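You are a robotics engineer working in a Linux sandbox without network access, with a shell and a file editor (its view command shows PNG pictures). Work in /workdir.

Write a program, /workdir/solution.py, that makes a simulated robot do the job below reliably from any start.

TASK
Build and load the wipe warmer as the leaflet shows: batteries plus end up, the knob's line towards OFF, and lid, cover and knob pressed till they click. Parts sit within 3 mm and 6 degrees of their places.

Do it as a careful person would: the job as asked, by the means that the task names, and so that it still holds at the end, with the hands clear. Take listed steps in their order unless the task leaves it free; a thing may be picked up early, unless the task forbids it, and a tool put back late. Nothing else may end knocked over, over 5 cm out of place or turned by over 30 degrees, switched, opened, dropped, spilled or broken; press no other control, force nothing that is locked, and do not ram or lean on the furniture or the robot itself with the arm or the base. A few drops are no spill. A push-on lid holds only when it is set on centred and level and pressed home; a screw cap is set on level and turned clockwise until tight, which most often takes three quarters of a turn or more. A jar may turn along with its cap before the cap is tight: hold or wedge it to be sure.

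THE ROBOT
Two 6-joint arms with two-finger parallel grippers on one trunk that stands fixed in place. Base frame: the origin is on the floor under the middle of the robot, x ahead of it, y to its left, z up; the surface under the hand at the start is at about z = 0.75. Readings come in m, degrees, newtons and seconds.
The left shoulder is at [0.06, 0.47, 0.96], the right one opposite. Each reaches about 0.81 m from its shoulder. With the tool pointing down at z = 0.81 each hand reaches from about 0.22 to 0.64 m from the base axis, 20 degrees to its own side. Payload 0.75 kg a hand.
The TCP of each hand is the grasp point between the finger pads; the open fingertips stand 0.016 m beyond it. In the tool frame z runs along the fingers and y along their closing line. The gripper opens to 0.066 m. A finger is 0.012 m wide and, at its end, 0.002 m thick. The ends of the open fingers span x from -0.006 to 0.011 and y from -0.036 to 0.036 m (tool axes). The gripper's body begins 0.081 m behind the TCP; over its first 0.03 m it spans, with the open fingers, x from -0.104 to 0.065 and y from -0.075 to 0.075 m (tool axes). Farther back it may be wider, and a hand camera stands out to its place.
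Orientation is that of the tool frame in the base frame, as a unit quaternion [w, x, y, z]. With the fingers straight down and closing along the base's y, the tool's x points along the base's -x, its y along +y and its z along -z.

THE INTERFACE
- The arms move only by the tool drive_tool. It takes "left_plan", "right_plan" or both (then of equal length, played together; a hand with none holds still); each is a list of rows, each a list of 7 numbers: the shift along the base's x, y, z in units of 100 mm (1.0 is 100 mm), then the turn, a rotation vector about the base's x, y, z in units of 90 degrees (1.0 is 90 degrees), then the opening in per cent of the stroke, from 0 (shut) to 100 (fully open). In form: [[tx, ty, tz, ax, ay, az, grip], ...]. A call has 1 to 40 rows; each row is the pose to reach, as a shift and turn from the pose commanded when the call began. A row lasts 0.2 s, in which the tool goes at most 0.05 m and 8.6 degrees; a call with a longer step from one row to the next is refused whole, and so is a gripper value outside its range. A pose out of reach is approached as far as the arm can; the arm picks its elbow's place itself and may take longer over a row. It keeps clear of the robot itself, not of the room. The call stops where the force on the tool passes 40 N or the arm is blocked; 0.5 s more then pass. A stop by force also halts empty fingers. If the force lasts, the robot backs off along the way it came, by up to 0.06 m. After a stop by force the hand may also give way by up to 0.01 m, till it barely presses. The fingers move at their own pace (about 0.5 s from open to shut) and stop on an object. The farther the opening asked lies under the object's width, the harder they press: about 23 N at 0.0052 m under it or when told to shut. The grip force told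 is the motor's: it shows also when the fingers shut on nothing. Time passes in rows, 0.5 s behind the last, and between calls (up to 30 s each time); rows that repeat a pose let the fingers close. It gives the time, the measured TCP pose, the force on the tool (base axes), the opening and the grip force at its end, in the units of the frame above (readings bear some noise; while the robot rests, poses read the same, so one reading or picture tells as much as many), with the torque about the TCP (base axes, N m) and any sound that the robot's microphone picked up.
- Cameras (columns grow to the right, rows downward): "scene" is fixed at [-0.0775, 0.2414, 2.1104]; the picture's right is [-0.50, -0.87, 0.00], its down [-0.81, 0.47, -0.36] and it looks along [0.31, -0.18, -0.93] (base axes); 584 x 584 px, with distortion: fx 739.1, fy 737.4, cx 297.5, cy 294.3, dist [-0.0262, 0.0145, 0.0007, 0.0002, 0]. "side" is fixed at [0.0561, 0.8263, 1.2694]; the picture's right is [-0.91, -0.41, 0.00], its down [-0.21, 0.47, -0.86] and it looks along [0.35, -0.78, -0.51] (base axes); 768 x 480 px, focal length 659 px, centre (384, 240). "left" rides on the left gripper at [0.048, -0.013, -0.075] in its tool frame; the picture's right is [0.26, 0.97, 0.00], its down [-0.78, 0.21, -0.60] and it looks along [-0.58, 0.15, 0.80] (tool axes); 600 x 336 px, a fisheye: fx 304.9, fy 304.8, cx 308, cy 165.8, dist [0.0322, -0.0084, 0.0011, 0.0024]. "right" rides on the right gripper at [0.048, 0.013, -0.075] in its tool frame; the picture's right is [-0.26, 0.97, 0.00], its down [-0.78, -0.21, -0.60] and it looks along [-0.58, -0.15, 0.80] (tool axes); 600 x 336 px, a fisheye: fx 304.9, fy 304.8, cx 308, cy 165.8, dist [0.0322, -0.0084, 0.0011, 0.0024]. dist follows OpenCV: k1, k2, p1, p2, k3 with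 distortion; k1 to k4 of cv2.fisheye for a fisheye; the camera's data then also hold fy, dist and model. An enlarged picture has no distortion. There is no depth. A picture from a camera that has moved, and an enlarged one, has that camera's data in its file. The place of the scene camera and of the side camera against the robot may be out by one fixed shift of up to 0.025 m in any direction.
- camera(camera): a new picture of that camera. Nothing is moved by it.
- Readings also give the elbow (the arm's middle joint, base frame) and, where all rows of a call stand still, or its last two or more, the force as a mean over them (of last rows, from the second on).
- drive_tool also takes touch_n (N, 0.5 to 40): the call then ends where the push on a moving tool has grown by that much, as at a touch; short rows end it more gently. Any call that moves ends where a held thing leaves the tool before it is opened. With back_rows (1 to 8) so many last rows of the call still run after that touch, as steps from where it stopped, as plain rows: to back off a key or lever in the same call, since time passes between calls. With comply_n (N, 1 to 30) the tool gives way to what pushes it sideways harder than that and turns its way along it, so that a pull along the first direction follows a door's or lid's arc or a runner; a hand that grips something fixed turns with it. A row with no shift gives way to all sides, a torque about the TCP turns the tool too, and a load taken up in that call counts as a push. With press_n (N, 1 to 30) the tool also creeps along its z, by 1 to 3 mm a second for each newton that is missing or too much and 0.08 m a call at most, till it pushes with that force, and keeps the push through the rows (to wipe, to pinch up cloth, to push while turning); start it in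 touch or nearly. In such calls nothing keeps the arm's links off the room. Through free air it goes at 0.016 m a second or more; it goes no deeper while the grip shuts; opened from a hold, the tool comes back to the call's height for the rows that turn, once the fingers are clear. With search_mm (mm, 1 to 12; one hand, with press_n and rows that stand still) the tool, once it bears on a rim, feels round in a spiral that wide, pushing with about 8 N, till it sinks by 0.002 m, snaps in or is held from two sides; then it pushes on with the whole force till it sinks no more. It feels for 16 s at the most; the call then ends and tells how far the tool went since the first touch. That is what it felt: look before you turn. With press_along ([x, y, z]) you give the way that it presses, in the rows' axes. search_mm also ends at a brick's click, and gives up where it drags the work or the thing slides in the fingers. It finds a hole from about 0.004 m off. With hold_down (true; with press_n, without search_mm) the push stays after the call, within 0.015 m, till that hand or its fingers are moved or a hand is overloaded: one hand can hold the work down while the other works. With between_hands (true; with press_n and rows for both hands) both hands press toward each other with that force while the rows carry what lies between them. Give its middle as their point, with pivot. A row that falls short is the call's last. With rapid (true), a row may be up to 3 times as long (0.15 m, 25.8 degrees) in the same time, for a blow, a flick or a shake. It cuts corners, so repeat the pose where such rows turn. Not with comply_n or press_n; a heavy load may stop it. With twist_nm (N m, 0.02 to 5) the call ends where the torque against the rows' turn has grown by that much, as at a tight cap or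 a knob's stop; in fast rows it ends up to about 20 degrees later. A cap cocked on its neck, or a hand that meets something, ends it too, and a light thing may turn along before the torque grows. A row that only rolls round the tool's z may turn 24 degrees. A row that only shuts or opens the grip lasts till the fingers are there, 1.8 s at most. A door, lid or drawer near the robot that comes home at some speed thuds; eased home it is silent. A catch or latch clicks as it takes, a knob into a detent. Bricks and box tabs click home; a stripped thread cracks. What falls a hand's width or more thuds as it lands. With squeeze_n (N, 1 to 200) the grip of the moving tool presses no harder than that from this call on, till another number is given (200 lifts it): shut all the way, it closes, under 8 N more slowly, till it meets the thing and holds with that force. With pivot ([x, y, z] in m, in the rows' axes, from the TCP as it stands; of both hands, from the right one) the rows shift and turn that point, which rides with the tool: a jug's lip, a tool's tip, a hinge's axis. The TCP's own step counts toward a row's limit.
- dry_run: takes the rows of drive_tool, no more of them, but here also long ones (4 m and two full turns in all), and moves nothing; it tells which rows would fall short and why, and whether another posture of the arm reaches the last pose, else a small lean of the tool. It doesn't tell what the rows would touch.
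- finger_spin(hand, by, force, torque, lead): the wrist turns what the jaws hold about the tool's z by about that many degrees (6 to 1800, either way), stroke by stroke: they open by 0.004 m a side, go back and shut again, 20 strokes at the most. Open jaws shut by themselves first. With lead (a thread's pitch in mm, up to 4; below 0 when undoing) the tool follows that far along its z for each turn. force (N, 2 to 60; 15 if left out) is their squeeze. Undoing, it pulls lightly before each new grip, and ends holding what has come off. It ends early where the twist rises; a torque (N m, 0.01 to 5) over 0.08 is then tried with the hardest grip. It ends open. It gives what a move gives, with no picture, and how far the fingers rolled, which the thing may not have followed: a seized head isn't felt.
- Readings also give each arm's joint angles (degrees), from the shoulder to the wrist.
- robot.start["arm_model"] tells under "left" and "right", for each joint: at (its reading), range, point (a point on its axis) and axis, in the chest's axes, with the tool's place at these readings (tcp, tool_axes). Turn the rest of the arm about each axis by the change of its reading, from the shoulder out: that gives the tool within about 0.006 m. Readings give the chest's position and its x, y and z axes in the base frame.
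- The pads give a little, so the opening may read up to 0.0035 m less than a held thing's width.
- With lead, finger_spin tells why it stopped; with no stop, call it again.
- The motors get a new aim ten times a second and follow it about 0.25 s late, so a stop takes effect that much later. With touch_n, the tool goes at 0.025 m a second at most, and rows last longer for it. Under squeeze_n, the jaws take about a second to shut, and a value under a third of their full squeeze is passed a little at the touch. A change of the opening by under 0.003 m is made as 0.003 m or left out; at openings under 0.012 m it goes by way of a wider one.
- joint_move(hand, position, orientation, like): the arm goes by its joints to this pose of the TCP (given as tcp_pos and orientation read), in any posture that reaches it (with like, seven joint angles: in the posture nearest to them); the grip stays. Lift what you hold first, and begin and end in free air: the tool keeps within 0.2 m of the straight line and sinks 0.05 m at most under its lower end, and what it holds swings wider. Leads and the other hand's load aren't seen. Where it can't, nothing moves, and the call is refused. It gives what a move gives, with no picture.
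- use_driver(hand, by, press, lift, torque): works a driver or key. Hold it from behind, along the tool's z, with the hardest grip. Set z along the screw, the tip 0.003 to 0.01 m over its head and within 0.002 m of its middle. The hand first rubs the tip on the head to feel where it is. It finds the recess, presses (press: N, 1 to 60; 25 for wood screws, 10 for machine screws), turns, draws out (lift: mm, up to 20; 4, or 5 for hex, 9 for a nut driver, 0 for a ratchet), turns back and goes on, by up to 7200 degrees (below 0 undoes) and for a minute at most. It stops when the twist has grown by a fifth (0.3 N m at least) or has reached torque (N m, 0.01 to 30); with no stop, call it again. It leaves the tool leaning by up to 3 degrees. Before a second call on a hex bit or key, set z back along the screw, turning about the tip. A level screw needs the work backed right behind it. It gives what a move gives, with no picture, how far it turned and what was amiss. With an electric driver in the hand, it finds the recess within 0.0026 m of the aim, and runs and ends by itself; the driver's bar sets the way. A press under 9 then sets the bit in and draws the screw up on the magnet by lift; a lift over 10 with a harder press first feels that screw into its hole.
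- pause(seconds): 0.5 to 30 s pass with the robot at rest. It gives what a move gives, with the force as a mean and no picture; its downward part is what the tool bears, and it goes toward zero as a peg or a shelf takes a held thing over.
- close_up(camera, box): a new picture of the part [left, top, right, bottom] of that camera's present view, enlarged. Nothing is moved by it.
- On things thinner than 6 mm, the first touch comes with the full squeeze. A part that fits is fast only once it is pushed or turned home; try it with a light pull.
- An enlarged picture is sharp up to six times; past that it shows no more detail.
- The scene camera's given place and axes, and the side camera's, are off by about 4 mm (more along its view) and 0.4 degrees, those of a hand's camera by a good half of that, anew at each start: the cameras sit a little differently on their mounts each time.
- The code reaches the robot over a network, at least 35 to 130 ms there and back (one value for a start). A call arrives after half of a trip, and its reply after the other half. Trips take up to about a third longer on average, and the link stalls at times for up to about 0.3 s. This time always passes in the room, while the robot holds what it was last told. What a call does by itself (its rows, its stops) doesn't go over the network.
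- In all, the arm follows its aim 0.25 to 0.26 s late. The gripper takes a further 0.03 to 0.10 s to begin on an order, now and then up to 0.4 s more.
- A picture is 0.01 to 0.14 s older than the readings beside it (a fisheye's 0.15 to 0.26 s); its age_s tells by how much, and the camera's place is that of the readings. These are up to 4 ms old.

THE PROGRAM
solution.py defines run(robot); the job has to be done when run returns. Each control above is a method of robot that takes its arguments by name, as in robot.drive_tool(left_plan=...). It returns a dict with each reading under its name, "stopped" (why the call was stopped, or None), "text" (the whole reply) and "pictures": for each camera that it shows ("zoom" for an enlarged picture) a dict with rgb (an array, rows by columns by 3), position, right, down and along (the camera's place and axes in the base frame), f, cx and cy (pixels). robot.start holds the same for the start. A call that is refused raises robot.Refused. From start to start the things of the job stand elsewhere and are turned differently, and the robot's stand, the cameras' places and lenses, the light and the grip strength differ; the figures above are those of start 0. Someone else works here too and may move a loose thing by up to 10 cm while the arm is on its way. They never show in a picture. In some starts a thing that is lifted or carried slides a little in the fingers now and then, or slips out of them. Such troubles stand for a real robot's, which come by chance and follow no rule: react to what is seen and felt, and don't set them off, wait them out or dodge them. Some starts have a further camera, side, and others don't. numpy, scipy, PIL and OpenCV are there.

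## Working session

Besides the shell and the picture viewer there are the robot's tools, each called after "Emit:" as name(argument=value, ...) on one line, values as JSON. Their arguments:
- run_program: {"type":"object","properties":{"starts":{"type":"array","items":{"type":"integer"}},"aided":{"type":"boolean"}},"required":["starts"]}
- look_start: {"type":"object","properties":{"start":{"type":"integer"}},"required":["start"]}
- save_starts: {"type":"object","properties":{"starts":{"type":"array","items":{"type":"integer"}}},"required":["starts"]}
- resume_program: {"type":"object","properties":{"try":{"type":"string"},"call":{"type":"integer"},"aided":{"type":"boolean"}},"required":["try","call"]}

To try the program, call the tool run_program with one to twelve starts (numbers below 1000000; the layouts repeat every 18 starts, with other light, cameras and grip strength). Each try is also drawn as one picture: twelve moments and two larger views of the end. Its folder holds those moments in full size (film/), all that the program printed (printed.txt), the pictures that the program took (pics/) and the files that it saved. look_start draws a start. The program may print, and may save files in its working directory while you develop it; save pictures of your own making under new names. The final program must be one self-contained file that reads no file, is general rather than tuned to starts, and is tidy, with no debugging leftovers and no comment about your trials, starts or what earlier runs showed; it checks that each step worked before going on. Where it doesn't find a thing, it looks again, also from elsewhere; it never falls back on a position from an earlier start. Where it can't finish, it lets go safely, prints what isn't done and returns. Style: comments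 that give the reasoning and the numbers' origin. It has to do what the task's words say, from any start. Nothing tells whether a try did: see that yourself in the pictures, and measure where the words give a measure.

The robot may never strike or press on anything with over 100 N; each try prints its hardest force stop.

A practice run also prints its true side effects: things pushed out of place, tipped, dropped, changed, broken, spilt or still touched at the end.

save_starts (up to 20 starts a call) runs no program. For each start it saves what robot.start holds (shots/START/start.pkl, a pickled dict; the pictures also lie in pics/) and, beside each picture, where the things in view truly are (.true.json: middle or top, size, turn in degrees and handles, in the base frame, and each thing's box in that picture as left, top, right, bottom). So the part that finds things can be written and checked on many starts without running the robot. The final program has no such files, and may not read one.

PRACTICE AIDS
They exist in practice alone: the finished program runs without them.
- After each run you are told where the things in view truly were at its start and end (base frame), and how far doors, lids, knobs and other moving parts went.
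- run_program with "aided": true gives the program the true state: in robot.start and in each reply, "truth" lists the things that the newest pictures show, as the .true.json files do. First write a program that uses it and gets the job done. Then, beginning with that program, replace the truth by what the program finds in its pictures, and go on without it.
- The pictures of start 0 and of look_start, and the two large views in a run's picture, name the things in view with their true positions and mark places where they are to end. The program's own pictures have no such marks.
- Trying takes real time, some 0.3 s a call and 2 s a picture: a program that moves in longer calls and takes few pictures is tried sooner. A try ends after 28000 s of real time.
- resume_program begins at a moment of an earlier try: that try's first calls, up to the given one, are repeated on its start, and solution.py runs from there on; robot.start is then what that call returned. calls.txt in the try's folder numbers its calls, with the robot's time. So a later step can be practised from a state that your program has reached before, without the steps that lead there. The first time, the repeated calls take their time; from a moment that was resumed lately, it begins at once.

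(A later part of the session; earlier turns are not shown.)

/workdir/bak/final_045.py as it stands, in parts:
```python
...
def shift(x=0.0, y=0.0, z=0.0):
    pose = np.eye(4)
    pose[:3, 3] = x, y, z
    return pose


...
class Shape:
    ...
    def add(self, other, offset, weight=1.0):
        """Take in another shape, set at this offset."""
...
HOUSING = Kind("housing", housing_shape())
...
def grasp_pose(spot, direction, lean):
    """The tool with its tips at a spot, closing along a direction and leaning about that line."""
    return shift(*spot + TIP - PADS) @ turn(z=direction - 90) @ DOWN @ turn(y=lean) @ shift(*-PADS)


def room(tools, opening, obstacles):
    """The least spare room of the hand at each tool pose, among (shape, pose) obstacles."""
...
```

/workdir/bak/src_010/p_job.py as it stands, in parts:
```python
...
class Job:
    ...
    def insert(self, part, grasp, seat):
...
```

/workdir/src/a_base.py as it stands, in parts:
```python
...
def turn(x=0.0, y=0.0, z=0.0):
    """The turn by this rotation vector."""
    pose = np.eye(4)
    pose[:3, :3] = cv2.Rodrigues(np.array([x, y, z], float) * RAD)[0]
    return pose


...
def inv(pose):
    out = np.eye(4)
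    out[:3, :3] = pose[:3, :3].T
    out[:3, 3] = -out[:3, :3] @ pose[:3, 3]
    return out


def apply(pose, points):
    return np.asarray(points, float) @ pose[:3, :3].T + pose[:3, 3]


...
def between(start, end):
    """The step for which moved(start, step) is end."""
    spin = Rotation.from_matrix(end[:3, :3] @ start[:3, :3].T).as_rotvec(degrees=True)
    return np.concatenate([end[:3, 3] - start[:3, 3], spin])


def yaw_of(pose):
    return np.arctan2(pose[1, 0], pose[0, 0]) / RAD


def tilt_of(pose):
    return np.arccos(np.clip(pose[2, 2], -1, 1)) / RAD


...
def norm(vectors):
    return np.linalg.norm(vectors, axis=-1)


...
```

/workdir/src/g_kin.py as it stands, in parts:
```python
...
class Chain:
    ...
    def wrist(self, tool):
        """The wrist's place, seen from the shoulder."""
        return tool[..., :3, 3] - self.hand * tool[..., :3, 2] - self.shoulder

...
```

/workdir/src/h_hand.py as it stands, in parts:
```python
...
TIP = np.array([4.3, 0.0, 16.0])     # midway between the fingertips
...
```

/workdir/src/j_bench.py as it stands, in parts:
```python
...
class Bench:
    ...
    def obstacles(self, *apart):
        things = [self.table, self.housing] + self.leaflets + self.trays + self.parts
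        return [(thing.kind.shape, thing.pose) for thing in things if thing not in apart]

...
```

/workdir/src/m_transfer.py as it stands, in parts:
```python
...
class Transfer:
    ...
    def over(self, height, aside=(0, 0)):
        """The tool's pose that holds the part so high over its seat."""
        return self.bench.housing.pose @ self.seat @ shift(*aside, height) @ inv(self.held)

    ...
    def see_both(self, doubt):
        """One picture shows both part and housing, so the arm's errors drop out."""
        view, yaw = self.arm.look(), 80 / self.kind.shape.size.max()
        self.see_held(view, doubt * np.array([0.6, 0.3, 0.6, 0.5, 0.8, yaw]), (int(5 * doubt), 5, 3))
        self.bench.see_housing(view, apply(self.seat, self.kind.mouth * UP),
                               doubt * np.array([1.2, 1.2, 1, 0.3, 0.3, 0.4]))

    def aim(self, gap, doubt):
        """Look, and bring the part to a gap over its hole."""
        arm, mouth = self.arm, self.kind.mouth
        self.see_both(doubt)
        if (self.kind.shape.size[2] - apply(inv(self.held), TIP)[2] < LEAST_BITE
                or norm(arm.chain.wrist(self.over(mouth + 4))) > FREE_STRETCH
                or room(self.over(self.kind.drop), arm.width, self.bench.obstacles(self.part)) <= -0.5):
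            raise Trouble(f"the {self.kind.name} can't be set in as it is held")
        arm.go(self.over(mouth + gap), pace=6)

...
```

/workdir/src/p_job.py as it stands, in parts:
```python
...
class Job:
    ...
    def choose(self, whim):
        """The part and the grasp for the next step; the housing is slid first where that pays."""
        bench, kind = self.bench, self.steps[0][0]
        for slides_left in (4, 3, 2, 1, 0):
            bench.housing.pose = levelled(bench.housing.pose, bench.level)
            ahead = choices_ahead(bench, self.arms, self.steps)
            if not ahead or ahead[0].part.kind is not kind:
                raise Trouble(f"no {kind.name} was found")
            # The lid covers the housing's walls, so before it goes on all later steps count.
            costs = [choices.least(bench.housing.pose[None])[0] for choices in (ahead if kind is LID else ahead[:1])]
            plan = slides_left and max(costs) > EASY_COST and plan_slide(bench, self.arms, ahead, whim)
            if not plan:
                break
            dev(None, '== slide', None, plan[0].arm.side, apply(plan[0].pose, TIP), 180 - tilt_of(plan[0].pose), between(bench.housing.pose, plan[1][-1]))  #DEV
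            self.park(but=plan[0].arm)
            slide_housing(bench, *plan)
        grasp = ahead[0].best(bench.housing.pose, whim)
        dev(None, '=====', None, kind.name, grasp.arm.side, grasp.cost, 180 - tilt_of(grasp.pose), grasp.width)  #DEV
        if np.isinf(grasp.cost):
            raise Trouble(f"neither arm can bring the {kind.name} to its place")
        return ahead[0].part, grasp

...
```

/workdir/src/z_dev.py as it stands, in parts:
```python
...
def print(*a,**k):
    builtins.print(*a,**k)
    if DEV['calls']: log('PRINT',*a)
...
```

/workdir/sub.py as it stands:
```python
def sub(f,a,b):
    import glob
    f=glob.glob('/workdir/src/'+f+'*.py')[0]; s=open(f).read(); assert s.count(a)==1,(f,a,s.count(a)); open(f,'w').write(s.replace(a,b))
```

```bash
cd /workdir && cat src/c_parts.py src/h_hand.py
```

```text
# ----------------------------------------------------------------------------
# The kit. Its sizes were measured in close pictures, to about 0.3 mm.
# ----------------------------------------------------------------------------

CAVITY_X = -38.0     # middle of the housing's cavity; the control block lies towards +x
CONTROL_X = 75.0
WELL_X = 35.1        # the tub's two wells lie this far either side of its middle
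RIM_Z = 64.0
SHAFT_Y = -35.8
TRAY_FLOOR = 4.0


def housing_shape():
    shape = Shape((226, 116, 76))
    cavity, bay, shaft = (CAVITY_X, 0), (CONTROL_X, 20), (CONTROL_X, SHAFT_Y)
    shape.ring(150, 116, 9, RIM_Z, cavity, keep=lambda x, y: x < 35)
    shape.ring(76, 116, 0, RIM_Z, (CONTROL_X, 0), keep=lambda x, y: x > 38)
    shape.ring(133, 99, 0, 62.8, cavity, inner=True)
    shape.ring(136.2, 102.2, 0, RIM_Z, cavity, up=0, weight=0.5)
    shape.ring(226, 116, 8, 0, up=-1, bevel=0.5, weight=0.3)
    shape.corners(150, 116, 9, 5, 63, cavity, weight=0.6)
    shape.ring(36, 66.6, 3, 70, bay, bevel=0.7, weight=0.7)
    shape.ring(29.7, 60.8, 0, 70, bay, bevel=0.7, inner=True, weight=0.7)
    shape.ring(36, 66.6, 3, RIM_Z, bay, up=-1, weight=0.5)
    for y in (5, 35):
        shape.ring(27, 27, 13.5, RIM_Z, (CONTROL_X, y), inner=True)
    shape.ring(8, 8, 4, 76, shaft, bevel=0.8)
    shape.corners(8, 8, 4, 65, 75, shaft)
    shape.walls(150, 116, 9, 8.3, 0, 62.7, cavity)
    shape.walls(150, 116, 9, 6.7, 0, RIM_Z, cavity)
    shape.block(226, 116, 9, 0, 8)
    shape.block(76, 116, 0, 0, RIM_Z, (CONTROL_X, 0))
    shape.walls(35.8, 66.4, 3, 2.8, 60, 70, bay)
    shape.block(7.6, 7.6, 3.8, 60, 76, shaft)
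    shape.paint("white", RIM_Z, [(x, y) for x in (45, 105) for y in (-52, 0, 52)])
    return shape


def heater_shape():
    shape = Shape((131, 97, 26))
    shape.ring(131, 97, 4, 4, bevel=0.6)
    shape.ring(5, 60, 0, 26, bevel=1)
    shape.ring(5, 60, 0, 4, up=-1, weight=0.3)
    shape.corners(5, 60, 1, 4, 25)
    shape.block(131, 97, 4, 0, 4)
    shape.block(4.9, 59.9, 1, 0, 26)
    shape.paint("metal", 4, [(x, y) for x in (-50, -25, 25, 50) for y in (-35, 0, 35)])
    return shape


def tub_shape():
    shape = Shape((131, 97, 44))
    for well in ((-WELL_X, 0), (WELL_X, 0)):
        shape.ring(60.8, 97, 3, 44, well, keep=lambda x, y: abs(x) > 6)
        shape.ring(55, 91.3, 1, 42.8, well, inner=True)
        shape.ring(57.4, 93.7, 1, 44, well, up=0, weight=0.5)
        shape.ring(60.8, 97, 3, 0, well, bevel=0.5, up=-1, weight=0.5)
        shape.corners(60.8, 97, 3, 1, 43, well)
        shape.walls(60.8, 97, 3, 2.8, 0, 42.7, well)
        shape.block(60.8, 97, 3, 0, 3, well)
    shape.block(12, 94, 0, 30, 44)
    shape.paint("purple", 44, [(x, y) for x in (-35, 0, 35) for y in (-30, 0, 30)])
    return shape


def stack_shape():
    shape = Shape((53, 89, 30))
    shape.ring(53, 89, 4, 30)
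    shape.ring(53, 89, 4, 0, up=-1, weight=0.5)
    shape.corners(53, 89, 4, 1, 29)
    shape.block(52.9, 88.9, 4, 0, 30)
    # A press plate has the same outline; half of the spots lie where that has its hole.
    shape.paint("white", 30, [(k * x, k * y) for k in (1, 3.5) for x in (-4, 4) for y in (-10, 0, 10)])
    return shape


def plate_shape():
    shape = Shape((53, 89, 15), step=2)
    shape.ring(53, 89, 0, 3, bevel=0.3)
    shape.ring(22, 44, 5, 15, bevel=0.7)
    shape.ring(16, 38, 2.5, 15, bevel=0.7, inner=True)
    shape.ring(22, 44, 5, 3, up=-1, weight=0.3)
    shape.block(53, 89, 0, 0, 3)
    shape.walls(21.9, 43.9, 5, 2.9, 0, 15)
    shape.paint("metal", 3, [(x, y) for x in (-19, 19) for y in (-36, -12, 12, 36)])
    return shape


def lid_shape():
    shape = Shape((146, 112, 32))
    shape.ring(146, 112, 8, 10, bevel=0.7)
    shape.ring(146, 112, 8, 6, bevel=0.7, up=-1)
    for x in (-35, 35):
        shape.ring(22, 48, 10, 11.5, (x, 0), up=0)
    shape.ring(12, 60, 2, 32, bevel=2, weight=0.5)
    shape.block(146, 112, 8, 6, 10)
    shape.block(11.9, 59.9, 2, 10, 32)
    shape.paint("purple", 10, [(x, y) for x in (-60, -16, 16, 60) for y in (-44, 0, 44)])
    return shape


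def battery_shape():
    shape = Shape((26, 26, 50), step=1.5)
    shape.ring(26, 26, 13, 47.4, bevel=0.4)
    shape.ring(26, 26, 13, 33.8, up=0)        # the green band marks the plus end
    shape.ring(26, 26, 13, 0, up=-1, bevel=0.4)
    shape.ring(7, 7, 3.5, 50, bevel=0.5)
    shape.corners(26, 26, 13, 1, 47)
    shape.block(25.8, 25.8, 12.9, 0, 47.4)
    shape.paint("green", 42, outline(16, 16, 8, 6)[0])
    return shape


def cover_shape():
    shape = Shape((43, 74, 20), step=2)
    shape.ring(43, 74, 3, 20, bevel=1)
    shape.ring(43, 74, 3, 0, up=-1, bevel=0.3, weight=0.5)
    shape.corners(43, 74, 3, 1, 19)
    shape.block(42.9, 73.9, 3, 0, 20)
    shape.paint("purple", 20, [(x, y) for x in (-14, 0, 14) for y in (-28, -10, 10, 28)])
    return shape


def knob_shape():
    shape = Shape((28, 28, 18), step=1.2)
    shape.ring(26.1, 26.1, 13.05, 17.2)
    shape.ring(28.6, 28.6, 14.3, 0, up=-1, weight=0.5)
    shape.corners(27.1, 27.1, 13.55, 2, 15, weight=0.5)
    shape.pointer = Shape(shape.size, step=0.5)
    for x in (-1.5, 1.5):                     # the white line points along the knob's -y
        shape.line((x, -1.7, 17.3), (x, -13.2, 17.3), weight=2)
        shape.pointer.line((x, -3, 17.3), (x, -12, 17.3), weight=8)
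    shape.line((-1.2, -1.7, 17.3), (1.2, -1.7, 17.3), weight=2)
    shape.block(25.9, 25.9, 12.95, 0, 17.2)
    shape.paint("dark", 17.2, [(-8, -3), (8, -3), (-6, 6), (6, 6), (0, 4), (0, 9)])
    return shape


def tray_shape():
    shape = Shape((270, 300, 14), step=5)
    shape.ring(270, 300, 14, 13)
    shape.walls(269.9, 299.9, 14, 6, 0, 13)
    shape.block(268, 298, 14, 0, TRAY_FLOOR - 2)
    shape.paint("tray", 13, outline(262, 292, 14, 40)[0])
    return shape


def leaflet_shape():
    """A page that leans back by 30 degrees, towards +y; the origin is on its lower edge."""
    shape = Shape((420, 306, 265), step=8)
    corners = [(-210, 0, 1), (210, 0, 1), (210, 153, 265), (-210, 153, 265)]
    for k in range(4):
        shape.line(corners[k - 1], corners[k])
    for y in np.arange(5, 150, 10.0):
        shape.block(420, 10, 0, 0, (y - 5) * 265 / 153 + 0.5, (0, y))
    shape.paint("white", 7, [(x, 4) for x in range(-200, 201, 40)])
    return shape


def table_shape():
    shape = Shape((3000, 3000, 0))
    shape.block(3000, 3000, 0, -30, -2)       # a little low, so that it hides no foot edge
    return shape


@dataclass(eq=False)
class Kind:
    name: str
    shape: Shape
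    symmetry: float = 360.0    # it looks the same after this turn
    grips: tuple = ()          # (direction in its own frame, width) along which the fingers may close
    tips: float = 0.0          # height of the fingertips over its foot
    mouth: float = 0.0         # height of its foot over its seat where it meets its hole
    neck: float = 0.0          # how far under that the hole is narrowest
    drop: float = 0.0          # height of its foot over its seat where the fingers have to let go
    clicks: bool = False
    toppled: tuple = ()        # how else it may lie after a fall, and still be picked up


def round_grips(width):
    return tuple((direction, width) for direction in range(0, 180, 30))


TABLE = Kind("table", table_shape())
HOUSING = Kind("housing", housing_shape())
TRAY = Kind("tray", tray_shape(), 180)
LEAFLET = Kind("leaflet", leaflet_shape())
HEATER = Kind("heater plate", heater_shape(), 180, ((0, 5),), tips=9, mouth=56)
TUB = Kind("twin tub", tub_shape(), 180, ((0, 15.2),), tips=27, mouth=52)
# No finger fits beside a stack or a battery in its well, so these slide the last bit.
STACK = Kind("wipe stack", stack_shape(), 180, ((0, 53),), tips=18.5, mouth=40, drop=32)
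PLATE = Kind("press plate", plate_shape(), 180, ((0, 22), (90, 44)), tips=5.5, mouth=10)
LID = Kind("lid", lid_shape(), 180, ((0, 12),), tips=15, mouth=6, clicks=True)
BATTERY = Kind("battery", battery_shape(), 30, round_grips(26), tips=33, mouth=42, neck=6, drop=13,
               toppled=(shift(y=25, z=13) @ turn(x=90),))
COVER = Kind("battery cover", cover_shape(), 180, ((0, 43),), tips=7, mouth=6, clicks=True)
KNOB = Kind("knob", knob_shape(), 360, round_grips(27), tips=6, mouth=12, clicks=True)

# The leaflet's steps in their order, each with its seat in the housing. OFF is
# printed on the housing's -y side, so the knob sits with the housing's own yaw.
STEPS = (
    (HEATER, shift(CAVITY_X, 0, 8)),
    (TUB, shift(CAVITY_X, 0, 12)),
    (STACK, shift(CAVITY_X - WELL_X, 0, 15.5)),
    (STACK, shift(CAVITY_X + WELL_X, 0, 15.5)),
    (PLATE, shift(CAVITY_X - WELL_X, 0, 45.5)),
    (PLATE, shift(CAVITY_X + WELL_X, 0, 45.5)),
    (LID, shift(CAVITY_X, 0, 58)),
    (BATTERY, shift(CONTROL_X, 5, 28)),
    (BATTERY, shift(CONTROL_X, 35, 28)),
    (COVER, shift(CONTROL_X, 20, RIM_Z)),
    (KNOB, shift(CONTROL_X, SHAFT_Y, RIM_Z)),
)


# ----------------------------------------------------------------------------
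# The hand, in the tool frame. The fingers were measured in the hand cameras'
# pictures; the rest follows the robot's description.
# ----------------------------------------------------------------------------

FULL_OPENING = 66.0
TIP = np.array([4.3, 0.0, 16.0])     # midway between the fingertips
PADS = TIP - 3 * UP                  # the tool leans about this point, so that no corner of a tip dips far
TIP_WIDTH = 9.4
FINGER_GAP = 8.0                     # each finger's distance from a thing before it is gripped
PARTING_GAP = 3.5                    # and after it is let go


def finger_points(profile, opening):
    """Points (x, depth behind the inner face, z) on both fingers. The inner faces toe in."""
    x, depth, z = np.array(profile, float).T
    y = opening / 2 + depth + 0.11 * (TIP[2] - z)
    return np.array([np.column_stack([x, side * y, z]) for side in (-1, 1)])


# A finger is a wedge, which stands on a rounded root.
WEDGE = [(-0.4, 0, 16), (9, 0, 16), (-0.4, 2.8, 16), (9, 2.8, 16),
         (-20, 0, -38), (20.3, 0, -38), (-20, 20, -38), (20.3, 20, -38)]
ROOT = [(x, depth, z) for depth in (0, 22)
        for x, z in ((-20, -38), (20.3, -38), (27.5, -46), (29, -51), (10, -70), (-34, -70))]
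# The crisp lines of a finger: its end, its two flanks and the window in it.
FINGER_LINES = [((9, 0, 16), (-0.35, 0, 16)), ((-0.35, 0, 16), (-14.75, 0, -24)),
                ((9, 2.83, 16), (16, 14, -19)), ((3.14, 0, -0.9), (6.74, 0, -20.9)),
                ((3.14, 0, -0.9), (-3.86, 0, -20.9))]


def finger_shape(opening):
    shape = Shape((0, 0, 0), step=1.2)
    for line in FINGER_LINES:
        for start, end in finger_points(line, opening):
            shape.line(start, end)
    return shape


def hand_points(opening):
    """Points on the hand's underside, and the room to be kept round each."""
    wedge = np.array(WEDGE, float)
    rungs = [wedge[:4] + share * (wedge[4:] - wedge[:4]) for share in (0, 0.15, 0.35, 0.6, 1)]
    fingers = finger_points(np.vstack(rungs + [ROOT]), opening).reshape(-1, 3)
    camera = [(x, y, -68) for x in (35, 50, 66) for y in (-30, -15, 0, 15, 30)]
    rail = [(x, y, -81) for x in (-25, 0, 25) for y in (-75, -55, -35, 35, 55, 75)]
    bracket = [(x, y, -94) for x in (-108, -88, -68, -48) for y in (-30, 0, 30)]
    body = np.array(camera + rail + bracket, float)
    return np.vstack([fingers, body]), np.repeat([0.5, 6.0], [len(fingers), len(body)])


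def grasp_pose(spot, direction, lean):
    """The tool with its tips at a spot, closing along a direction and leaning about that line."""
    return shift(*spot + TIP - PADS) @ turn(z=direction - 90) @ DOWN @ turn(y=lean) @ shift(*-PADS)


def room(tools, opening, obstacles):
    """The least spare room of the hand at each tool pose, among (shape, pose) obstacles."""
    points, margins = hand_points(opening)
    spare = np.full(tools.shape[:-2], 50.0)
    for shape, pose in obstacles:
        own = inv(pose) @ tools
        if norm(own[..., :2, 3]).min() < norm(shape.size[:2]) / 2 + 170:
            spots = points @ np.swapaxes(own[..., :3, :3], -1, -2) + own[..., None, :3, 3]
            spare = np.minimum(spare, (shape.distance(spots) - margins).min(-1))
    return spare
```

```bash
cd /workdir && cat src/z_dev.py; cat build.sh; cat tmp/probe_text.py
```

```text
import pickle, time, builtins
np.set_printoptions(precision=1, suppress=True, linewidth=250, legacy='1.25') if np.__version__>='2' else np.set_printoptions(precision=1, suppress=True, linewidth=250)
NM={'warmer housing':HOUSING,'heater plate':HEATER,'twin tub':TUB,'wipe stack':STACK,'press plate':PLATE,'warmer lid':LID,'battery':BATTERY,'battery cover':COVER,'heat knob':KNOB,'parts tray':TRAY,'wipe warmer leaflet':LEAFLET}
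DEV={'n':0,'t':0,'truth':{},'calls':0,'pics':0,'t0':time.time()}
def log(*a): builtins.print(*a,file=open('log.txt','a'))
def print(*a,**k):
    builtins.print(*a,**k)
    if DEV['calls']: log('PRINT',*a)
def tpose(t): return flat(t['centre'][0]*1e3,t['centre'][1]*1e3,t['foot_top_z'][0]*1e3,t['yaw'])@shift(y=-96*('leaflet' in t['name']))
class Spy:
    def __init__(s,r): s.r=r; s.start=r.start; s.Refused=r.Refused
    def __getattr__(s,name):
        def call(**kw):
            if name=='drive_tool' and 'open' in DEV:
                k,o=DEV.pop('open')
                for row in list(kw.values())[0][k:]: row[6]=float(min(100,o))
            r=getattr(s.r,name)(**kw); DEV['calls']+=1; DEV['t']=r.get('t',DEV['t']); DEV['pics']+=name in('close_up','camera')
            if r.get('truth'): DEV['truth']=r['truth']
            extra=[x for x in r['text'].split('\n') if x and not x.startswith(('left_','right_','left joints','right joints','chest','t:','head pan','stops so far'))]
            if extra and name not in('close_up','camera'): log('   !!',DEV['calls'],extra)
            return r
        return call
def truth(kind):
    T=DEV['truth']; H=[t for t in T if t['name']=='warmer housing']; P=[t for t in T if NM.get(t['name']) is kind]
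    if not H or not P: return ''
    if kind is HOUSING: return 'T%s %s %s'%(H[0]['centre'],H[0]['yaw'],H[0]['tilt'])
    out=[np.r_[(inv(tpose(H[0]))@tpose(t))[:3,3],wrap(t['yaw']-H[0]['yaw']),t['tilt']] for t in P]
    return 'T'+' '.join(str(o) for o in out if norm(o[:2])<130)
def dev(view,tag,items,*info):
    name=''
    if view is not None:
        DEV['n']+=1; name='v%03d'%DEV['n']
        im=view.rgb[...,::-1].copy(); im[view.free==0,0]=90
        for s,p in items:
            for q in Edges(view,s,p).pixel: cv2.circle(im,tuple((q*16).astype(int)),10,(0,0,255),-1,cv2.LINE_AA,4)
        cv2.putText(im,name+tag,(5,20),0,.6,(0,255,255),2); cv2.imwrite(f'{name}_{tag}.jpg',im)
        pickle.dump((name,tag,DEV['calls'],view.pose,cv2.imencode('.png',view.free)[1],[p for s,p in items]),open('views.pkl','ab'))
    log(' '.join(' '.join(['c%d'%DEV['calls'],'%.0fs'%DEV['t'],name,tag]+[('%.2f'%v if isinstance(v,(float,np.floating)) else str(v)) for v in info]).split()))
def finale(robot):
    robot.close_up(camera='scene',box=[146,146,438,438]); log('real',time.time()-DEV['t0'],'felt',np.sort(np.abs(DEV['felt']))[-6:],np.median(np.abs(DEV['felt'])).round(2))
DROP=0.0
import os
RNG=np.random.default_rng(int(''.join(c for c in os.path.basename(os.getcwd()) if c.isdigit()) or 0)); DROPPED=set()
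def maybe_drop(tr):
    key=tuple(tr.seat[:3,3])
    if key in DROPPED: return
    DROPPED.add(key)
    if RNG.random()<DROP: DEV['drop']=True
_send=Arm.send
def send(arm,aims):
    if not DEV.pop('drop',0): return _send(arm,aims)
    k=int(RNG.integers(0,min(37,len(aims)-1))); DEV['open']=(k,(arm.width+7)/.66)
    _send(arm,aims[:k+3]); arm.grip(0); log('DROPPED at row',k,'of',len(aims))
    raise Trouble('injected drop')
Arm.send=send
def loose(kind):
    return [(np.array(t['centre'])*1e3,t['yaw'],t['tilt']) for t in DEV['truth'] if NM.get(t['name']) is kind]
def save_case(views,kind,middle,bench,steps,finds):
    top=sorted(finds,key=lambda f:-f[1].score)[:3]; names=[]
    for i,view in enumerate(views):
        dev(view,'hunt',[(k.shape,f.pose) for k,f in top[:1]],*([middle[:2],[(round(f.score,2),round(f.support),apply(f.pose,k.shape.middle),round(tilt_of(f.pose))) for k,f in top]] if i==0 else [])); names.append('v%03d'%DEV['n'])
    pickle.dump(dict(names=names,kind=kind.name,middle=middle,left=len(steps),housing=bench.housing.pose,table=bench.table.pose,
        things=[(t.kind.name,t.pose) for t in bench.leaflets+bench.trays+bench.parts],truth=DEV['truth']),open('cases.pkl','ab'))
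TOPPLE=0
if TOPPLE:
    STEPS=STEPS[7:]
    def maybe_drop(tr):
        key=tuple(tr.seat[:3,3])
        if key in DROPPED: return
        DROPPED.add(key); arm=tr.arm
        if tr.kind is BATTERY:
            a=RNG.random()*6.28; arm.go(moved(arm.tool,np.array([0,0,-10,32*np.cos(a),32*np.sin(a),0])))
        arm.grip(66); raise Trouble('injected drop')
SKIP=0
if SKIP:
    _init=Job.__init__
    def init(job,robot):
        robot.start=dict(robot.start); robot.start.update(robot.pause(seconds=0.5))
        robot.start['pictures']={c:robot.camera(camera=c)['pictures'][c] for c in ('scene','left','right')}
        _init(job,robot)
        for kind,seat in STEPS[:SKIP]: job.bench.housing.kind.shape.add(kind.shape,seat[:3,3],0.4)
        job.steps=STEPS[SKIP:]; job.park()
    Job.__init__=init
    _step=Job.step
    def step(job,attempt):
        if len(job.steps)<len(STEPS)-SKIP: raise SystemExit
        if not attempt:
            kind,seat=job.steps[0]; part=Thing(kind,job.bench.housing.pose@seat); arm=job.arms[0]
            pose=min((grasp_pose(kind.tips*UP,d,l) for d in (0,180) for l in (-15,15)),key=lambda p:arm.chain.strain(part.pose@shift(z=40)@p))
            job.transfer=Transfer(job.bench,part,Grasp(arm,pose,53,0),seat)
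            job.transfer.origin=min((flat(552,168,754,y) for y in (-98,82)),key=lambda o:arm.chain.strain(o@pose))
        _step(job,attempt+1)
    Job.step=step
    _run=run
    def run(robot):
        try: _run(robot)
        except SystemExit: pass
#!/bin/bash
# build.sh [final]
cd /workdir
if [ "$1" = final ]; then cat src/[a-y]_*.py | grep -v '#DEV' > solution.py; else cat src/[a-z]_*.py > solution.py; fi
python3 -c "import solution" 
def run(robot):
    for line in robot.start["text"].splitlines():
        if not line.startswith(("right", "chest")):
            print(line[:400])
    print("stopped:", robot.start.get("stopped"), [k for k in robot.start if not k.startswith(("left", "right"))])
```

```bash
cd /workdir && cat > tmp/knobroom.py <<'E'
import sys; sys.path.insert(0,'/workdir')
import importlib.util, copy, numpy as np
spec=importlib.util.spec_from_file_location('s','/workdir/bak/final_045.py'); S=importlib.util.module_from_spec(spec); sys.modules['s']=S; spec.loader.exec_module(S)
np.set_printoptions(precision=1,suppress=True,linewidth=250)
asm=copy.deepcopy(S.HOUSING.shape)
for kind,seat in S.STEPS:
    print(kind.name)
    for d,w in kind.grips:
        for flip in (0,180):
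            poses=np.array([S.grasp_pose(kind.tips*S.UP,d+flip,l) for l in range(-40,41,10)])
            if kind in (S.KNOB,): print('  ',d+flip,S.room(seat@S.shift(z=kind.drop)@poses,w+2*S.PARTING_GAP,[(asm,np.eye(4))]), S.room(seat@S.shift(z=kind.drop)@poses,w-2,[(asm,np.eye(4))]))
    asm.add(kind.shape,seat[:3,3])
E
python3 tmp/knobroom.py; sed -n 425,545p runs/045_start201/calls.txt | cut -c1-150
```

```text
heater plate
twin tub
wipe stack
wipe stack
press plate
press plate
lid
battery
battery
battery cover
knob
   0 [1.7 3.1 4.1 4.7 5.5 4.7 4.1 3.6 3.2] [1.7 3.1 4.1 4.7 5.5 4.7 4.1 3.6 3.2]
   180 [ 3.2  3.6  4.1  4.7  5.5  4.7  2.2  0.6 -0.5] [ 3.2  3.6  4.1  4.7  5.5  4.7  2.2  0.6 -0.5]
   30 [-0.5 -0.5  0.2  0.7  1.4  2.2  3.2  3.6  3.2] [-0.5 -0.5  0.5  2.7  3.6  4.5  4.1  3.6  3.2]
   210 [ 3.2  3.4  2.2  1.1  0.3 -0.4 -0.5 -0.5 -0.5] [ 3.2  3.6  4.1  3.4  2.5  1.9 -0.5 -0.5 -0.5]
   60 [-0.5 -0.5 -0.5 -0.5 -0.5 -0.5 -0.5 -0.5 -0.5] [-0.5 -0.5 -0.5 -0.5 -0.5 -0.4  0.1  0.8  1.5]
   240 [-0.5 -0.5 -0.5 -0.5 -0.5 -0.5 -0.5 -0.5 -0.5] [ 1.   0.2 -0.4 -0.5 -0.5 -0.5 -0.5 -0.5 -0.5]
   90 [-0.5 -0.5 -0.5 -0.5 -0.5 -0.5 -0.5 -0.5 -0.5] [-0.5 -0.5 -0.2 -0.2 -0.2 -0.2 -0.5 -0.5 -0.5]
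   270 [-0.5 -0.5 -0.5 -0.5 -0.5 -0.5 -0.5 -0.5 -0.5] [-0.5 -0.5 -0.2 -0.2 -0.2 -0.2 -0.5 -0.5 -0.5]
   120 [-0.5 -0.5 -0.5 -0.5 -0.5 -0.5 -0.5 -0.5 -0.5] [ 1.   0.2 -0.4 -0.5 -0.5 -0.5 -0.5 -0.5 -0.5]
   300 [-0.5 -0.5 -0.5 -0.5 -0.5 -0.5 -0.5 -0.5 -0.5] [-0.5 -0.5 -0.5 -0.5 -0.5 -0.4  0.1  0.8  1.5]
   150 [ 3.2  3.4  2.2  1.1  0.3 -0.4 -0.5 -0.5 -0.5] [ 3.2  3.6  4.1  3.4  2.5  1.9 -0.5 -0.5 -0.5]
   330 [-0.5 -0.5  0.2  0.7  1.4  2.2  3.2  3.6  3.2] [-0.5 -0.5  0.5  2.7  3.6  4.5  4.1  3.6  3.2]
425 971.5 s drive_tool
426 980.1 s drive_tool
427 981.6 s drive_tool
428 984.0 s drive_tool
429 985.4 s drive_tool
430 986.6 s drive_tool
431 988.7 s drive_tool
432 994.1 s drive_tool
433 994.2 s close_up
434 1009.8 s close_up
435 1014.0 s close_up
436 1014.6 s close_up
437 1020.3 s drive_tool
438 1020.4 s close_up
439 1022.6 s drive_tool
440 1022.6 s close_up
441 1024.8 s drive_tool
442 1024.9 s close_up
443 1041.2 s drive_tool
444 1041.3 s close_up
445 1044.1 s drive_tool
446 1044.2 s close_up
447 1045.8 s drive_tool
448 1048.0 s drive_tool
449 1056.6 s drive_tool
450 1058.2 s drive_tool
451 1058.2 s close_up
452 1060.0 s drive_tool
453 1068.6 s drive_tool
454 1070.3 s drive_tool
455 1072.8 s drive_tool
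456 1074.2 s drive_tool
457 1075.4 s drive_tool
458 1077.5 s drive_tool
459 1083.1 s drive_tool
460 1083.2 s close_up
461 1099.0 s close_up
462 1103.2 s close_up
463 1103.9 s close_up
464 1109.6 s drive_tool
465 1109.7 s close_up
466 1111.8 s drive_tool
467 1112.0 s close_up
468 1114.2 s drive_tool
469 1114.3 s close_up
470 1143.3 s drive_tool
471 1143.4 s close_up
472 1146.2 s drive_tool
473 1147.6 s drive_tool
474 1148.9 s drive_tool
475 1149.0 s close_up
476 1150.8 s drive_tool
477 1152.2 s drive_tool
478 1153.4 s drive_tool
479 1155.6 s drive_tool
480 1164.4 s drive_tool
481 1166.0 s drive_tool
482 1166.1 s close_up
483 1168.3 s drive_tool
484 1168.4 s close_up
485 1170.1 s drive_tool
486 1171.5 s drive_tool
487 1172.8 s drive_tool
488 1174.2 s drive_tool
489 1176.2 s drive_tool
490 1178.0 s drive_tool
491 1179.5 s drive_tool
492 1181.1 s drive_tool
493 1183.5 s drive_tool
494 1192.1 s drive_tool
495 1193.5 s drive_tool
496 1195.8 s drive_tool
497 1197.2 s drive_tool
498 1198.4 s drive_tool
499 1200.6 s drive_tool
500 1206.2 s drive_tool
501 1206.2 s close_up
502 1221.5 s close_up
503 1225.6 s close_up
504 1226.2 s close_up
505 1231.8 s drive_tool
506 1231.9 s close_up
507 1234.1 s drive_tool
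508 1234.1 s close_up
509 1236.4 s drive_tool
510 1236.4 s close_up
511 1268.3 s drive_tool
512 1268.3 s close_up
513 1271.6 s drive_tool
514 1273.0 s drive_tool
515 1273.0 s close_up
516 1274.7 s drive_tool
517 1276.8 s drive_tool
518 1283.8 s drive_tool
519 1283.9 s close_up
520 1286.0 s drive_tool
521 1286.1 s close_up
522 1288.1 s drive_tool
523 1290.3 s drive_tool
524 1291.8 s drive_tool
525 1291.9 s close_up
526 1294.3 s drive_tool
527 1294.4 s close_up
528 1296.4 s drive_tool
529 1296.4 s close_up
530 1298.4 s drive_tool
531 1298.5 s close_up
532 1300.5 s drive_tool
533 1300.5 s close_up
534 1302.5 s drive_tool
535 1304.1 s drive_tool
536 1305.3 s drive_tool
537 1307.1 s drive_tool
538 1308.5 s drive_tool
539 1309.7 s drive_tool
540 1309.7 s close_up
541 1311.3 s drive_tool
542 1312.3 s drive_tool
543 1312.4 s close_up
544 1319.6 s drive_tool
```

```bash
cd /workdir && python3 - <<'E'
from sub import sub
sub('m_', """        self.see_both(doubt)
        if (self""", """        self.see_both(doubt)
        dev(None, 'aim', None, self.kind.shape.size[2] - apply(inv(self.held), TIP)[2], norm(arm.chain.wrist(self.over(mouth + 4))), float(room(self.over(self.kind.drop), arm.width, self.bench.obstacles(self.part))), between(inv(self.grasp.pose), self.held))  #DEV
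        if (self""")
sub('p_', "180 - tilt_of(grasp.pose), grasp.width)  #DEV", "180 - tilt_of(grasp.pose), grasp.width, yaw_of(turn(z=grasp.twist) @ grasp.pose))  #DEV")
E
./build.sh && grep -n "FREE_STRETCH" src/*.py && cat src/g_kin.py | sed -n 1,90p
```

```text
src/g_kin.py:12:FREE_STRETCH = 601.0
src/g_kin.py:88:        excess = norm(wrist[:2]) - np.sqrt(FREE_STRETCH ** 2 - wrist[2] ** 2)
src/m_transfer.py:116:                or norm(arm.chain.wrist(self.over(mouth + 4))) > FREE_STRETCH


# ----------------------------------------------------------------------------
# The arm's kinematics. Joints: base, shoulder, elbow, roll, pitch, spin.
# ----------------------------------------------------------------------------

DOWN = turn(y=180)                 # fingers straight down, closing along the base's y
JOINT_AXES = (2, 1, 1, 2, 1, 2)    # each joint's axis in its own link's frame
# Shoulder to wrist is 606 mm at full stretch. These leave the elbow bent by 30, 20 and 15 degrees.
EASY_STRETCH = 585.0
WORK_STRETCH = 597.0
FREE_STRETCH = 601.0
MOST_SPIN = 162.0                  # the joint ends at 175, and its reading may be 6 out


class Chain:
    """Forward and inverse kinematics, with the link lengths of the robot's arm model."""

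    def __init__(self, start, side):
        model = start["arm_model"][side]
        point = np.array(model["point"] + [model["tcp"]]) * 1000
        self.shoulder = np.round(np.array(start["chest position"]) * 1000 + point[1])
        self.upper = norm(point[3] - point[1])
        self.fore = norm(point[5] - point[3])
        self.hand = norm(point[7] - point[5])
        # The upper arm is cranked: its line leans by this much at a reading of 0.
        rise = point[3] - point[1]
        ahead = np.cross(model["axis"][1], UP)
        self.crank = np.arctan2(rise @ ahead, rise[2]) / RAD - model["at"][1]
        # The left arm reads its base, roll and spin joints the other way round.
        mirror = np.sign(model["axis"][0][2])
        self.signs = np.array([mirror, 1, 1, mirror, 1, mirror])
        elbow = self.upper * np.array([np.sin(self.crank * RAD), 0, np.cos(self.crank * RAD)])
        self.links = [self.shoulder, np.zeros(3), elbow, self.fore * UP, np.zeros(3), np.zeros(3)]

    def frames(self, joints):
        """The frames of the six joints and of the tool."""
        pose, frames = np.eye(4), []
        for link, axis, angle in zip(self.links, JOINT_AXES, joints):
            pose = pose @ shift(*link) @ turn(*np.eye(3)[axis] * angle)
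            frames.append(pose)
        return frames + [pose @ shift(z=self.hand)]

    def tool(self, joints):
        return self.frames(joints)[-1]

    def jacobian(self, joints):
        """The tool's shift (mm) and turn (degrees) for a degree of each joint."""
        *frames, tool = self.frames(joints)
        axes = np.array([frame[:3, axis] for frame, axis in zip(frames, JOINT_AXES)])
        levers = tool[:3, 3] - np.array([frame[:3, 3] for frame in frames])
        return np.hstack([np.cross(axes, levers) * RAD, axes]).T

    def wrist(self, tool):
        """The wrist's place, seen from the shoulder."""
        return tool[..., :3, 3] - self.hand * tool[..., :3, 2] - self.shoulder

    def solve(self, tool):
        """Joint angles for tool poses (elbow up, wrist bent down); stretched if out of reach."""
        wrist = self.wrist(tool)
        cosine = (norm(wrist) ** 2 - self.upper ** 2 - self.fore ** 2) / (2 * self.upper * self.fore)
        bend = np.arccos(np.clip(cosine, -1, 1))
        lean = np.arctan2(norm(wrist[..., :2]), wrist[..., 2]) - np.arctan2(
            self.fore * np.sin(bend), self.upper + self.fore * np.cos(bend))
        out = unit(wrist * (1, 1, 0))
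        along = out * np.sin(lean + bend)[..., None] + UP * np.cos(lean + bend)[..., None]
        left = np.cross(UP, out)
        rest = np.stack([np.cross(left, along), left, along], -2) @ tool[..., :3, :3]
        angles = np.stack([np.arctan2(out[..., 1], out[..., 0]), lean, bend,
                           np.arctan2(rest[..., 1, 2], rest[..., 0, 2]),
                           np.arccos(np.clip(rest[..., 2, 2], -1, 1)),
                           np.arctan2(rest[..., 2, 1], -rest[..., 2, 0])], -1)
        return angles / RAD + (0, -self.crank, self.crank, 0, 0, 0)

    def strain(self, tool):
        """How awkward tool poses are: 0 at ease, 2 or 3 at a limit, infinite beyond it."""
        stretch = norm(self.wrist(tool))
        joints = self.solve(tool)
        shoulder, pitch, spin = joints[..., 1], joints[..., 4], np.abs(joints[..., 5]) / MOST_SPIN
        within = (200 < stretch) & (stretch < WORK_STRETCH) & (20 < pitch) & (pitch < 115) & (shoulder < 66)
        cost = np.exp(np.minimum(stretch - EASY_STRETCH, 20) / 7) / 2
        cost += spin ** 2 + spin ** 16 + (joints[..., 3] / 90) ** 4
        return np.where(within & (spin < 1), cost, np.inf)

    def within_reach(self, tool):
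        """The pose, drawn in level towards the shoulder as far as need be."""
        wrist = self.wrist(tool)
        excess = norm(wrist[:2]) - np.sqrt(FREE_STRETCH ** 2 - wrist[2] ** 2)
        return shift(*-max(0.0, excess) * unit(wrist[:2])) @ tool
```

Emit:
run_program(starts=[201], aided=true)

```text
start 201: the program ran to its end; ended at 838 s after 421 calls; force stops 1, the hardest at 40 N; side effects: none; picture: runs/046_start201/film.png
truly, at the start (base frame, m): warmer housing middle [0.374, 0.049, 0.788], turned 114.0 degrees; heater plate middle [0.264, 0.38, 0.767], turned -83.0 degrees; twin tub middle [0.403, 0.396, 0.776], turned -83.0 degrees; wipe stack middle [0.279, 0.249, 0.769], turned -83.0 degrees; press plate middle [0.334, -0.327, 0.761], turned -84.0 degrees; wipe stack middle [0.418, 0.265, 0.769], turned -83.0 degrees; press plate middle [0.473, -0.311, 0.761], turned -84.0 degrees; battery middle [0.278, -0.144, 0.779], turned -84.0 degrees; battery middle [0.343, -0.137, 0.779], turned -84.0 degrees; warmer lid middle [0.46, -0.176, 0.77], turned -84.0 degrees; battery cover middle [0.315, -0.202, 0.764], turned -84.0 degrees; heat knob middle [0.322, -0.265, 0.763], turned -84.0 degrees; parts tray middle [0.394, -0.231, 0.757], turned -84.0 degrees; wipe warmer leaflet middle [0.622, 0.069, 0.883], turned -83.0 degrees; parts tray middle [0.339, 0.339, 0.757], turned -83.0 degrees; yellow bottle lid middle [0.753, 0.141, 0.907], turned to -0.0 degrees (shut 0.0, open 150.0)
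truly, at the end (base frame, m): warmer housing middle [0.33, 0.044, 0.788], turned 137.0 degrees; heater plate middle [0.358, 0.018, 0.771], turned -43.0 degrees; twin tub middle [0.358, 0.018, 0.784], turned -43.0 degrees; wipe stack middle [0.333, 0.043, 0.781], turned 138.0 degrees; press plate middle [0.333, 0.043, 0.803], turned -43.0 degrees; wipe stack middle [0.385, -0.006, 0.781], turned 137.0 degrees; press plate middle [0.384, -0.005, 0.803], turned -43.0 degrees; battery middle [0.252, 0.07, 0.803], turned -47.0 degrees; battery middle [0.272, 0.091, 0.803], turned -47.0 degrees; warmer lid middle [0.358, 0.018, 0.824], turned -43.0 degrees; battery cover middle [0.261, 0.08, 0.824], turned -43.0 degrees; heat knob middle [0.299, 0.121, 0.823], turned 136.0 degrees
truly, parts that move: yellow bottle lid turns from 0 (shut) to 150 (open) degrees: -0 at the start, -0 to -0 on the way, -0 at the end; navy bottle lid turns from 0 (shut) to 150 (open) degrees: -0 at the start, -0 to -0 on the way, -0 at the end
Knob, attempt 1: the knob does not go home
The wipe warmer is built and loaded.
```

```bash
cd /workdir && grep -n "=====\|== slide" runs/046_start201/log.txt; sed -n '/===== knob/,$p' runs/046_start201/log.txt | cut -c1-260
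```

```text
14:c25 79s ===== heater plate left 0.33 0.00 5 90.00
33:c61 158s ===== twin tub left 0.34 0.00 15.20 90.00
54:c90 210s == slide left [75. 20. 65.5] 0.00 [-50. -10. 0. 0. 0. 20.]
82:c123 263s ===== wipe stack left 1.34 2.50 53 -90.00
100:c151 315s ===== wipe stack left 0.97 0.00 53 -90.00
118:c178 367s ===== press plate right 0.23 0.00 22 90.00
136:c202 414s ===== press plate right 0.41 2.50 22 90.00
154:c223 452s ===== lid right 0.13 2.50 12 90.00
177:c248 495s ===== battery right 1.09 10.00 26 120.00
197:c276 540s ===== battery right 0.50 2.50 26 120.00
218:c302 584s ===== battery cover right 0.45 5.00 43 90.00
239:c325 622s ===== knob right 3.42 15.00 27 -90.00
311:c392 775s ===== knob left 0.67 0.00 27 -90.00
c325 622s ===== knob right 3.42 15.00 27 -90.00
c327 628s v111 part 0.87 68.60 [-0.9 0.8 2.9 0.1 -0.2 -2.2]
c327 628s cant 0.00 379.61
c329 631s v112 part 0.79 93.40 [-0.1 -0.4 -1.4 0.1 0. 0.9]
c334 646s v113 held 0.90 82.56 [-0.1 -0.1 -2. 0.3 0.5 0.5] 27.10
c334 646s v114 hous 0.97 245.85 [ 0.9 2.2 -0.7 -0.4 0.5 0.4]
c334 646s aim 11.98 593.50 3.98 [-0.3 -0.1 -0.1 0.4 0.8 0.3]
c336 648s far 0.84 0.84 [ 0.2 0.1 -0.5 -0. -0.1 0. ]
c336 648s far 0.84 0.82 [ 1.1 0.5 -3.2 0.5 -4.5 -0.9]
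c336 648s v115 held 0.84 77.49 [ 0. -0. -0.2 0. 0. 0.2] 27.10
c336 648s v116 hous 0.95 201.75 [ 0.1 -0. 0. 0.1 0.1 -0.1]
c336 648s aim 12.15 593.60 3.93 [-0.2 -0.1 -0.3 0.5 0.8 0.3]
c340 655s hop 0 [-0.2 0.2 -9.1] [3.1 7.4 7.3] T[ 75.1 -36.6 65. 0. 1. ]
c341 656s down 3.13 [-0.7 -1.8 0.2] T[ 75.1 -36.6 65. 0. 1. ]
c342 656s far 0.85 0.85 [ 0. -0.3 1. 0.1 0.7 0.9]
c342 656s far 0.85 0.87 [ 1.5 -0.1 -0. -0.4 3.7 1.8]
c342 656s v117 held 0.85 79.78 [ 0.2 -0.3 0.5 -0. 0.4 1.2] 27.10
c342 656s v118 hous 0.90 182.27 [ 0.2 -0.3 -0. -0.1 -0.1 -0. ]
c342 656s trim [-0.2 0.3 2.7 0.5 -0. -0.3] T[ 75.1 -36.6 65. 0. 1. ]
c343 658s push 10 [1.2 4. 9.9] 27.10
c344 658s far 0.85 0.84 [-0.4 -0.1 0.7 0.1 0.4 0.6]
c344 658s far 0.85 0.86 [ 1.7 0.2 -0.4 -0.3 5.2 1.4]
c344 658s v119 held 0.85 78.96 [-0.2 -0.1 0.3 0. 0.3 1.1] 27.10
c344 658s v120 hous 0.92 205.90 [ 0.2 0.2 -0. 0. 0. -0.1]
c344 658s trim [-0.8 -0. 2.1 0.6 0.5 -0.4] T[ 75.2 -35.2 65. 0. 1. ]
c345 660s push 16 [-1.1 -3.3 14.6] 27.10
c346 660s far 0.83 0.83 [-0.2 -0.1 0.5 0. 0.7 0.5]
c346 660s far 0.83 0.87 [-3. -0.2 1.5 0.1 -6.4 -0.6]
c346 660s v121 held 0.83 77.49 [-0.1 -0.1 0.2 -0. 0.5 0.9] 27.10
c346 660s v122 hous 0.92 197.32 [ 0.2 0.1 -0. -0.1 -0. 0.1]
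c346 660s trim [-1.3 -0.4 1.5 1.1 0.8 -0.5] T[ 75.2 -35.2 65. 0. 0. ]
c347 662s push 22 [ 0.8 -0.1 18.1] 27.10
c348 662s far 0.82 0.81 [ 0.3 -0.2 -0.6 0.1 0.2 0.1]
c348 662s far 0.82 0.87 [ 3.1 0.2 -2.4 -0.3 6.3 1.3]
c348 662s v123 held 0.82 77.21 [-0. -0.1 -0.2 -0. -0.1 -0.5] 27.10
c348 662s v124 hous 0.91 193.71 [ 0.2 0. 0.2 -0. 0. -0. ]
c348 662s trim [-2. -0.8 -0.1 0.9 1.4 -0.5] T[ 75.2 -35.2 65. -1. 0. ]
c349 665s push 27 [ 1.3 2.5 24.2] 27.10
c350 665s far 0.63 0.82 [ 2.7 -0.1 -5.5 -0. -1.1 -1.9]
c350 665s far 0.82 0.88 [ 5.5 -0.1 -7.8 0.3 4.2 0.5]
c350 665s v125 held 0.82 81.34 [ 2.7 -0.1 -5.5 -0. -1.1 -1.9] 27.10
c350 665s v126 hous 0.90 191.00 [ 0.1 0.1 -0.4 0.1 -0.1 0. ]
c350 665s trim [-2. -1.3 0.1 -1. 2.3 1.5] T[ 74.5 -35.9 65. 1. 0. ]
c352 668s far 0.85 0.86 [ 0.1 0.3 -0.1 -0.2 -0.1 -0.6]
c352 668s far 0.85 0.89 [ 3.6 0.5 -2.2 -0.2 7.6 1.7]
c352 668s v127 held 0.85 84.81 [ 0.1 0.2 -0. 0. -0.2 -0.6] 26.90
c352 668s v128 hous 0.95 188.82 [-0.7 -0.5 0.1 0.1 0.1 -0.1]
c352 668s trim [-1.4 -0.3 0.7 -0.7 0.2 0.3] T[ 75.9 -35.9 65. 0. 2. ]
c353 670s push 32 [ 1.5 1.9 30.2] 26.90
c354 670s far 0.86 0.85 [ 0.1 0.1 -0.1 -0.2 0.1 -0.5]
c354 670s far 0.86 0.89 [ 3.7 0.3 -2.4 -0.2 8.1 1.9]
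c354 670s v129 held 0.86 85.28 [ 0.1 0.1 -0.1 -0.1 0. -0.6] 26.90
c354 670s v130 hous 0.95 188.07 [ 0.2 -0.1 -0.2 0.1 0.1 -0.1]
c354 670s trim [-1.3 -0.4 0.6 -0.3 0.5 0.1] T[ 74.5 -35.9 65. 0. 2. ]
   !! 355 ['stopped in row 3 (right hand): the force on the tool passed its limit at 40 N (the readings are from after the stop); the commanded pose is now the measured one']
c361 682s tamp 10.04 0 0.00 [0.1 1.8 2.1]
c362 683s push 10 [-1.6 -1.7 1.3] 0.00
c363 685s push 16 [1.9 4.5 6.5] 0.00
c364 686s push 22 [ 1. 4.1 12. ] 0.00
c365 688s push 27 [-0.8 1. 17.3] 0.00
c366 690s push 32 [-1. -1.5 20.9] 0.00
c367 691s push 36 [ 6.4 19.2 29.2] 0.00
PRINT Knob, attempt 1: the knob does not go home
c375 708s v131 findh [0.97, 0.42, 0.32, 0.52]
c379 730s found ['knob'] 0 2 1
c379 730s loose [(array([300., 121., 824.]), 128.0, 0)]
c385 741s v132 hunt [ 319.3 -267.1] [(0.65, 55, array([ 312.2, -110.6, 752. ]), 45), (0.65, 48, array([ 422. , -100.5, 754.9]), 47), (0.57, 67, array([ 307.7, -117. , 759.2]), 45)]
c385 741s v133 hunt
c385 741s v134 hunt
c392 775s v135 hunt [328.2 41.6] [(0.83, 239, array([299.3, 120.3, 822.9]), 2), (0.83, 238, array([299.3, 120.3, 822.9]), 2), (0.77, 43, array([373.5, -15.1, 809. ]), 11)]
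c392 775s v136 hunt
c392 775s v137 hunt
c392 775s ===== knob left 0.67 0.00 27 -90.00
c394 799s v138 part 0.86 70.18 [ 1.1 -0.4 4.2 -1.6 0.8 -0.8]
c394 799s cant 0.00 421.56
c396 803s v139 part 0.84 96.91 [ 0.9 1.1 0.1 -0.4 0.6 -1.3]
c400 808s v140 held 0.93 81.88 [-2.5 -0.4 2.5 1.5 1.8 -0.2] 27.10
c400 808s v141 hous 0.95 299.07 [ 1.1 0.2 0. 0.2 -0.1 -0.5]
c400 808s aim 8.92 430.45 8.12 [-0.6 -0.4 3.1 1.3 1. -1.7]
c402 811s v142 held 0.91 80.53 [ 0. -0. 0.2 0.2 0.3 0.3] 27.10
c402 811s v143 hous 0.95 276.11 [ 0.5 -0.1 0.6 -0.1 -0. -0.1]
c402 811s aim 8.73 429.51 8.22 [-0.5 -0.4 3.3 1.5 1.3 -1.9]
c404 815s hop 0 [ 0.4 -0.9 -7. ] [ 1.7 -1.8 1.8] T[ 75.9 -35.9 68. 0. 1. ]
c405 816s down 1.77 [-1.4 2.4 9.4] T[ 74.5 -35.9 65. 0. 1. ]
c406 816s v144 held 0.92 80.80 [ 0.2 0. -0. 0.2 0.4 0.1] 27.10
c406 816s v145 hous 0.93 235.09 [0. 0.3 0. 0.1 0.2 0. ]
c406 816s trim [ 0.8 0.2 1.8 0.2 -0.5 -0. ] T[ 74.5 -35.9 65. 0. 1. ]
c407 818s push 10 [-1. 1. 9.3] 27.10
c408 818s v146 held 0.92 81.55 [ 0.1 -0. -0. 0.1 0.2 -0.2] 27.10
c408 818s v147 hous 0.93 235.01 [ 0. -0. 0. 0. 0. -0.]
c408 818s trim [ 0.9 0.2 1.8 0.4 -0.6 -0. ] T[ 74.5 -35.9 65. 0. 1. ]
c409 820s push 16 [-2.3 0.3 15.7] 27.10
c410 820s v148 held 0.92 81.12 [ 0. -0. -0. 0.1 0.1 -0.2] 27.10
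c410 820s v149 hous 0.93 239.61 [ 0.1 -0. 0. 0. 0. -0. ]
c410 820s trim [ 1. 0.4 1.6 0.7 -0.8 -0.3] T[ 74.5 -35.9 65. 0. 0. ]
c411 822s push 22 [-0.1 -2.4 18.8] 26.90
c412 822s v150 held 0.92 80.72 [-0. -0. -0. -0. -0. -0.3] 26.90
c412 822s v151 hous 0.93 236.26 [ 0. 0. 0. -0. -0. -0.1]
c412 822s trim [ 1. 0.6 1.5 0.8 -1. -0.6] T[ 74.5 -35.9 65. -1. 0. ]
   !! 413 ['heard: snap']
c413 824s push 27 [-0.5 -3.8 20.5] 26.90
c419 831s v152 hous 0.91 413.24 [-0.3 -0.5 0.5 -0. -0.1 0.2]
c419 831s v153 sits 0.80 68.63 [ 0.7 0.2 0.4 0.4 0.1 -1. ] T[ 75.2 -35.2 64. -1. 0. ]
PRINT The wipe warmer is built and loaded.
real 955.9554107189178 felt [0.8 0.9 0.9 1.2 2.1 2.5] 0.18
```

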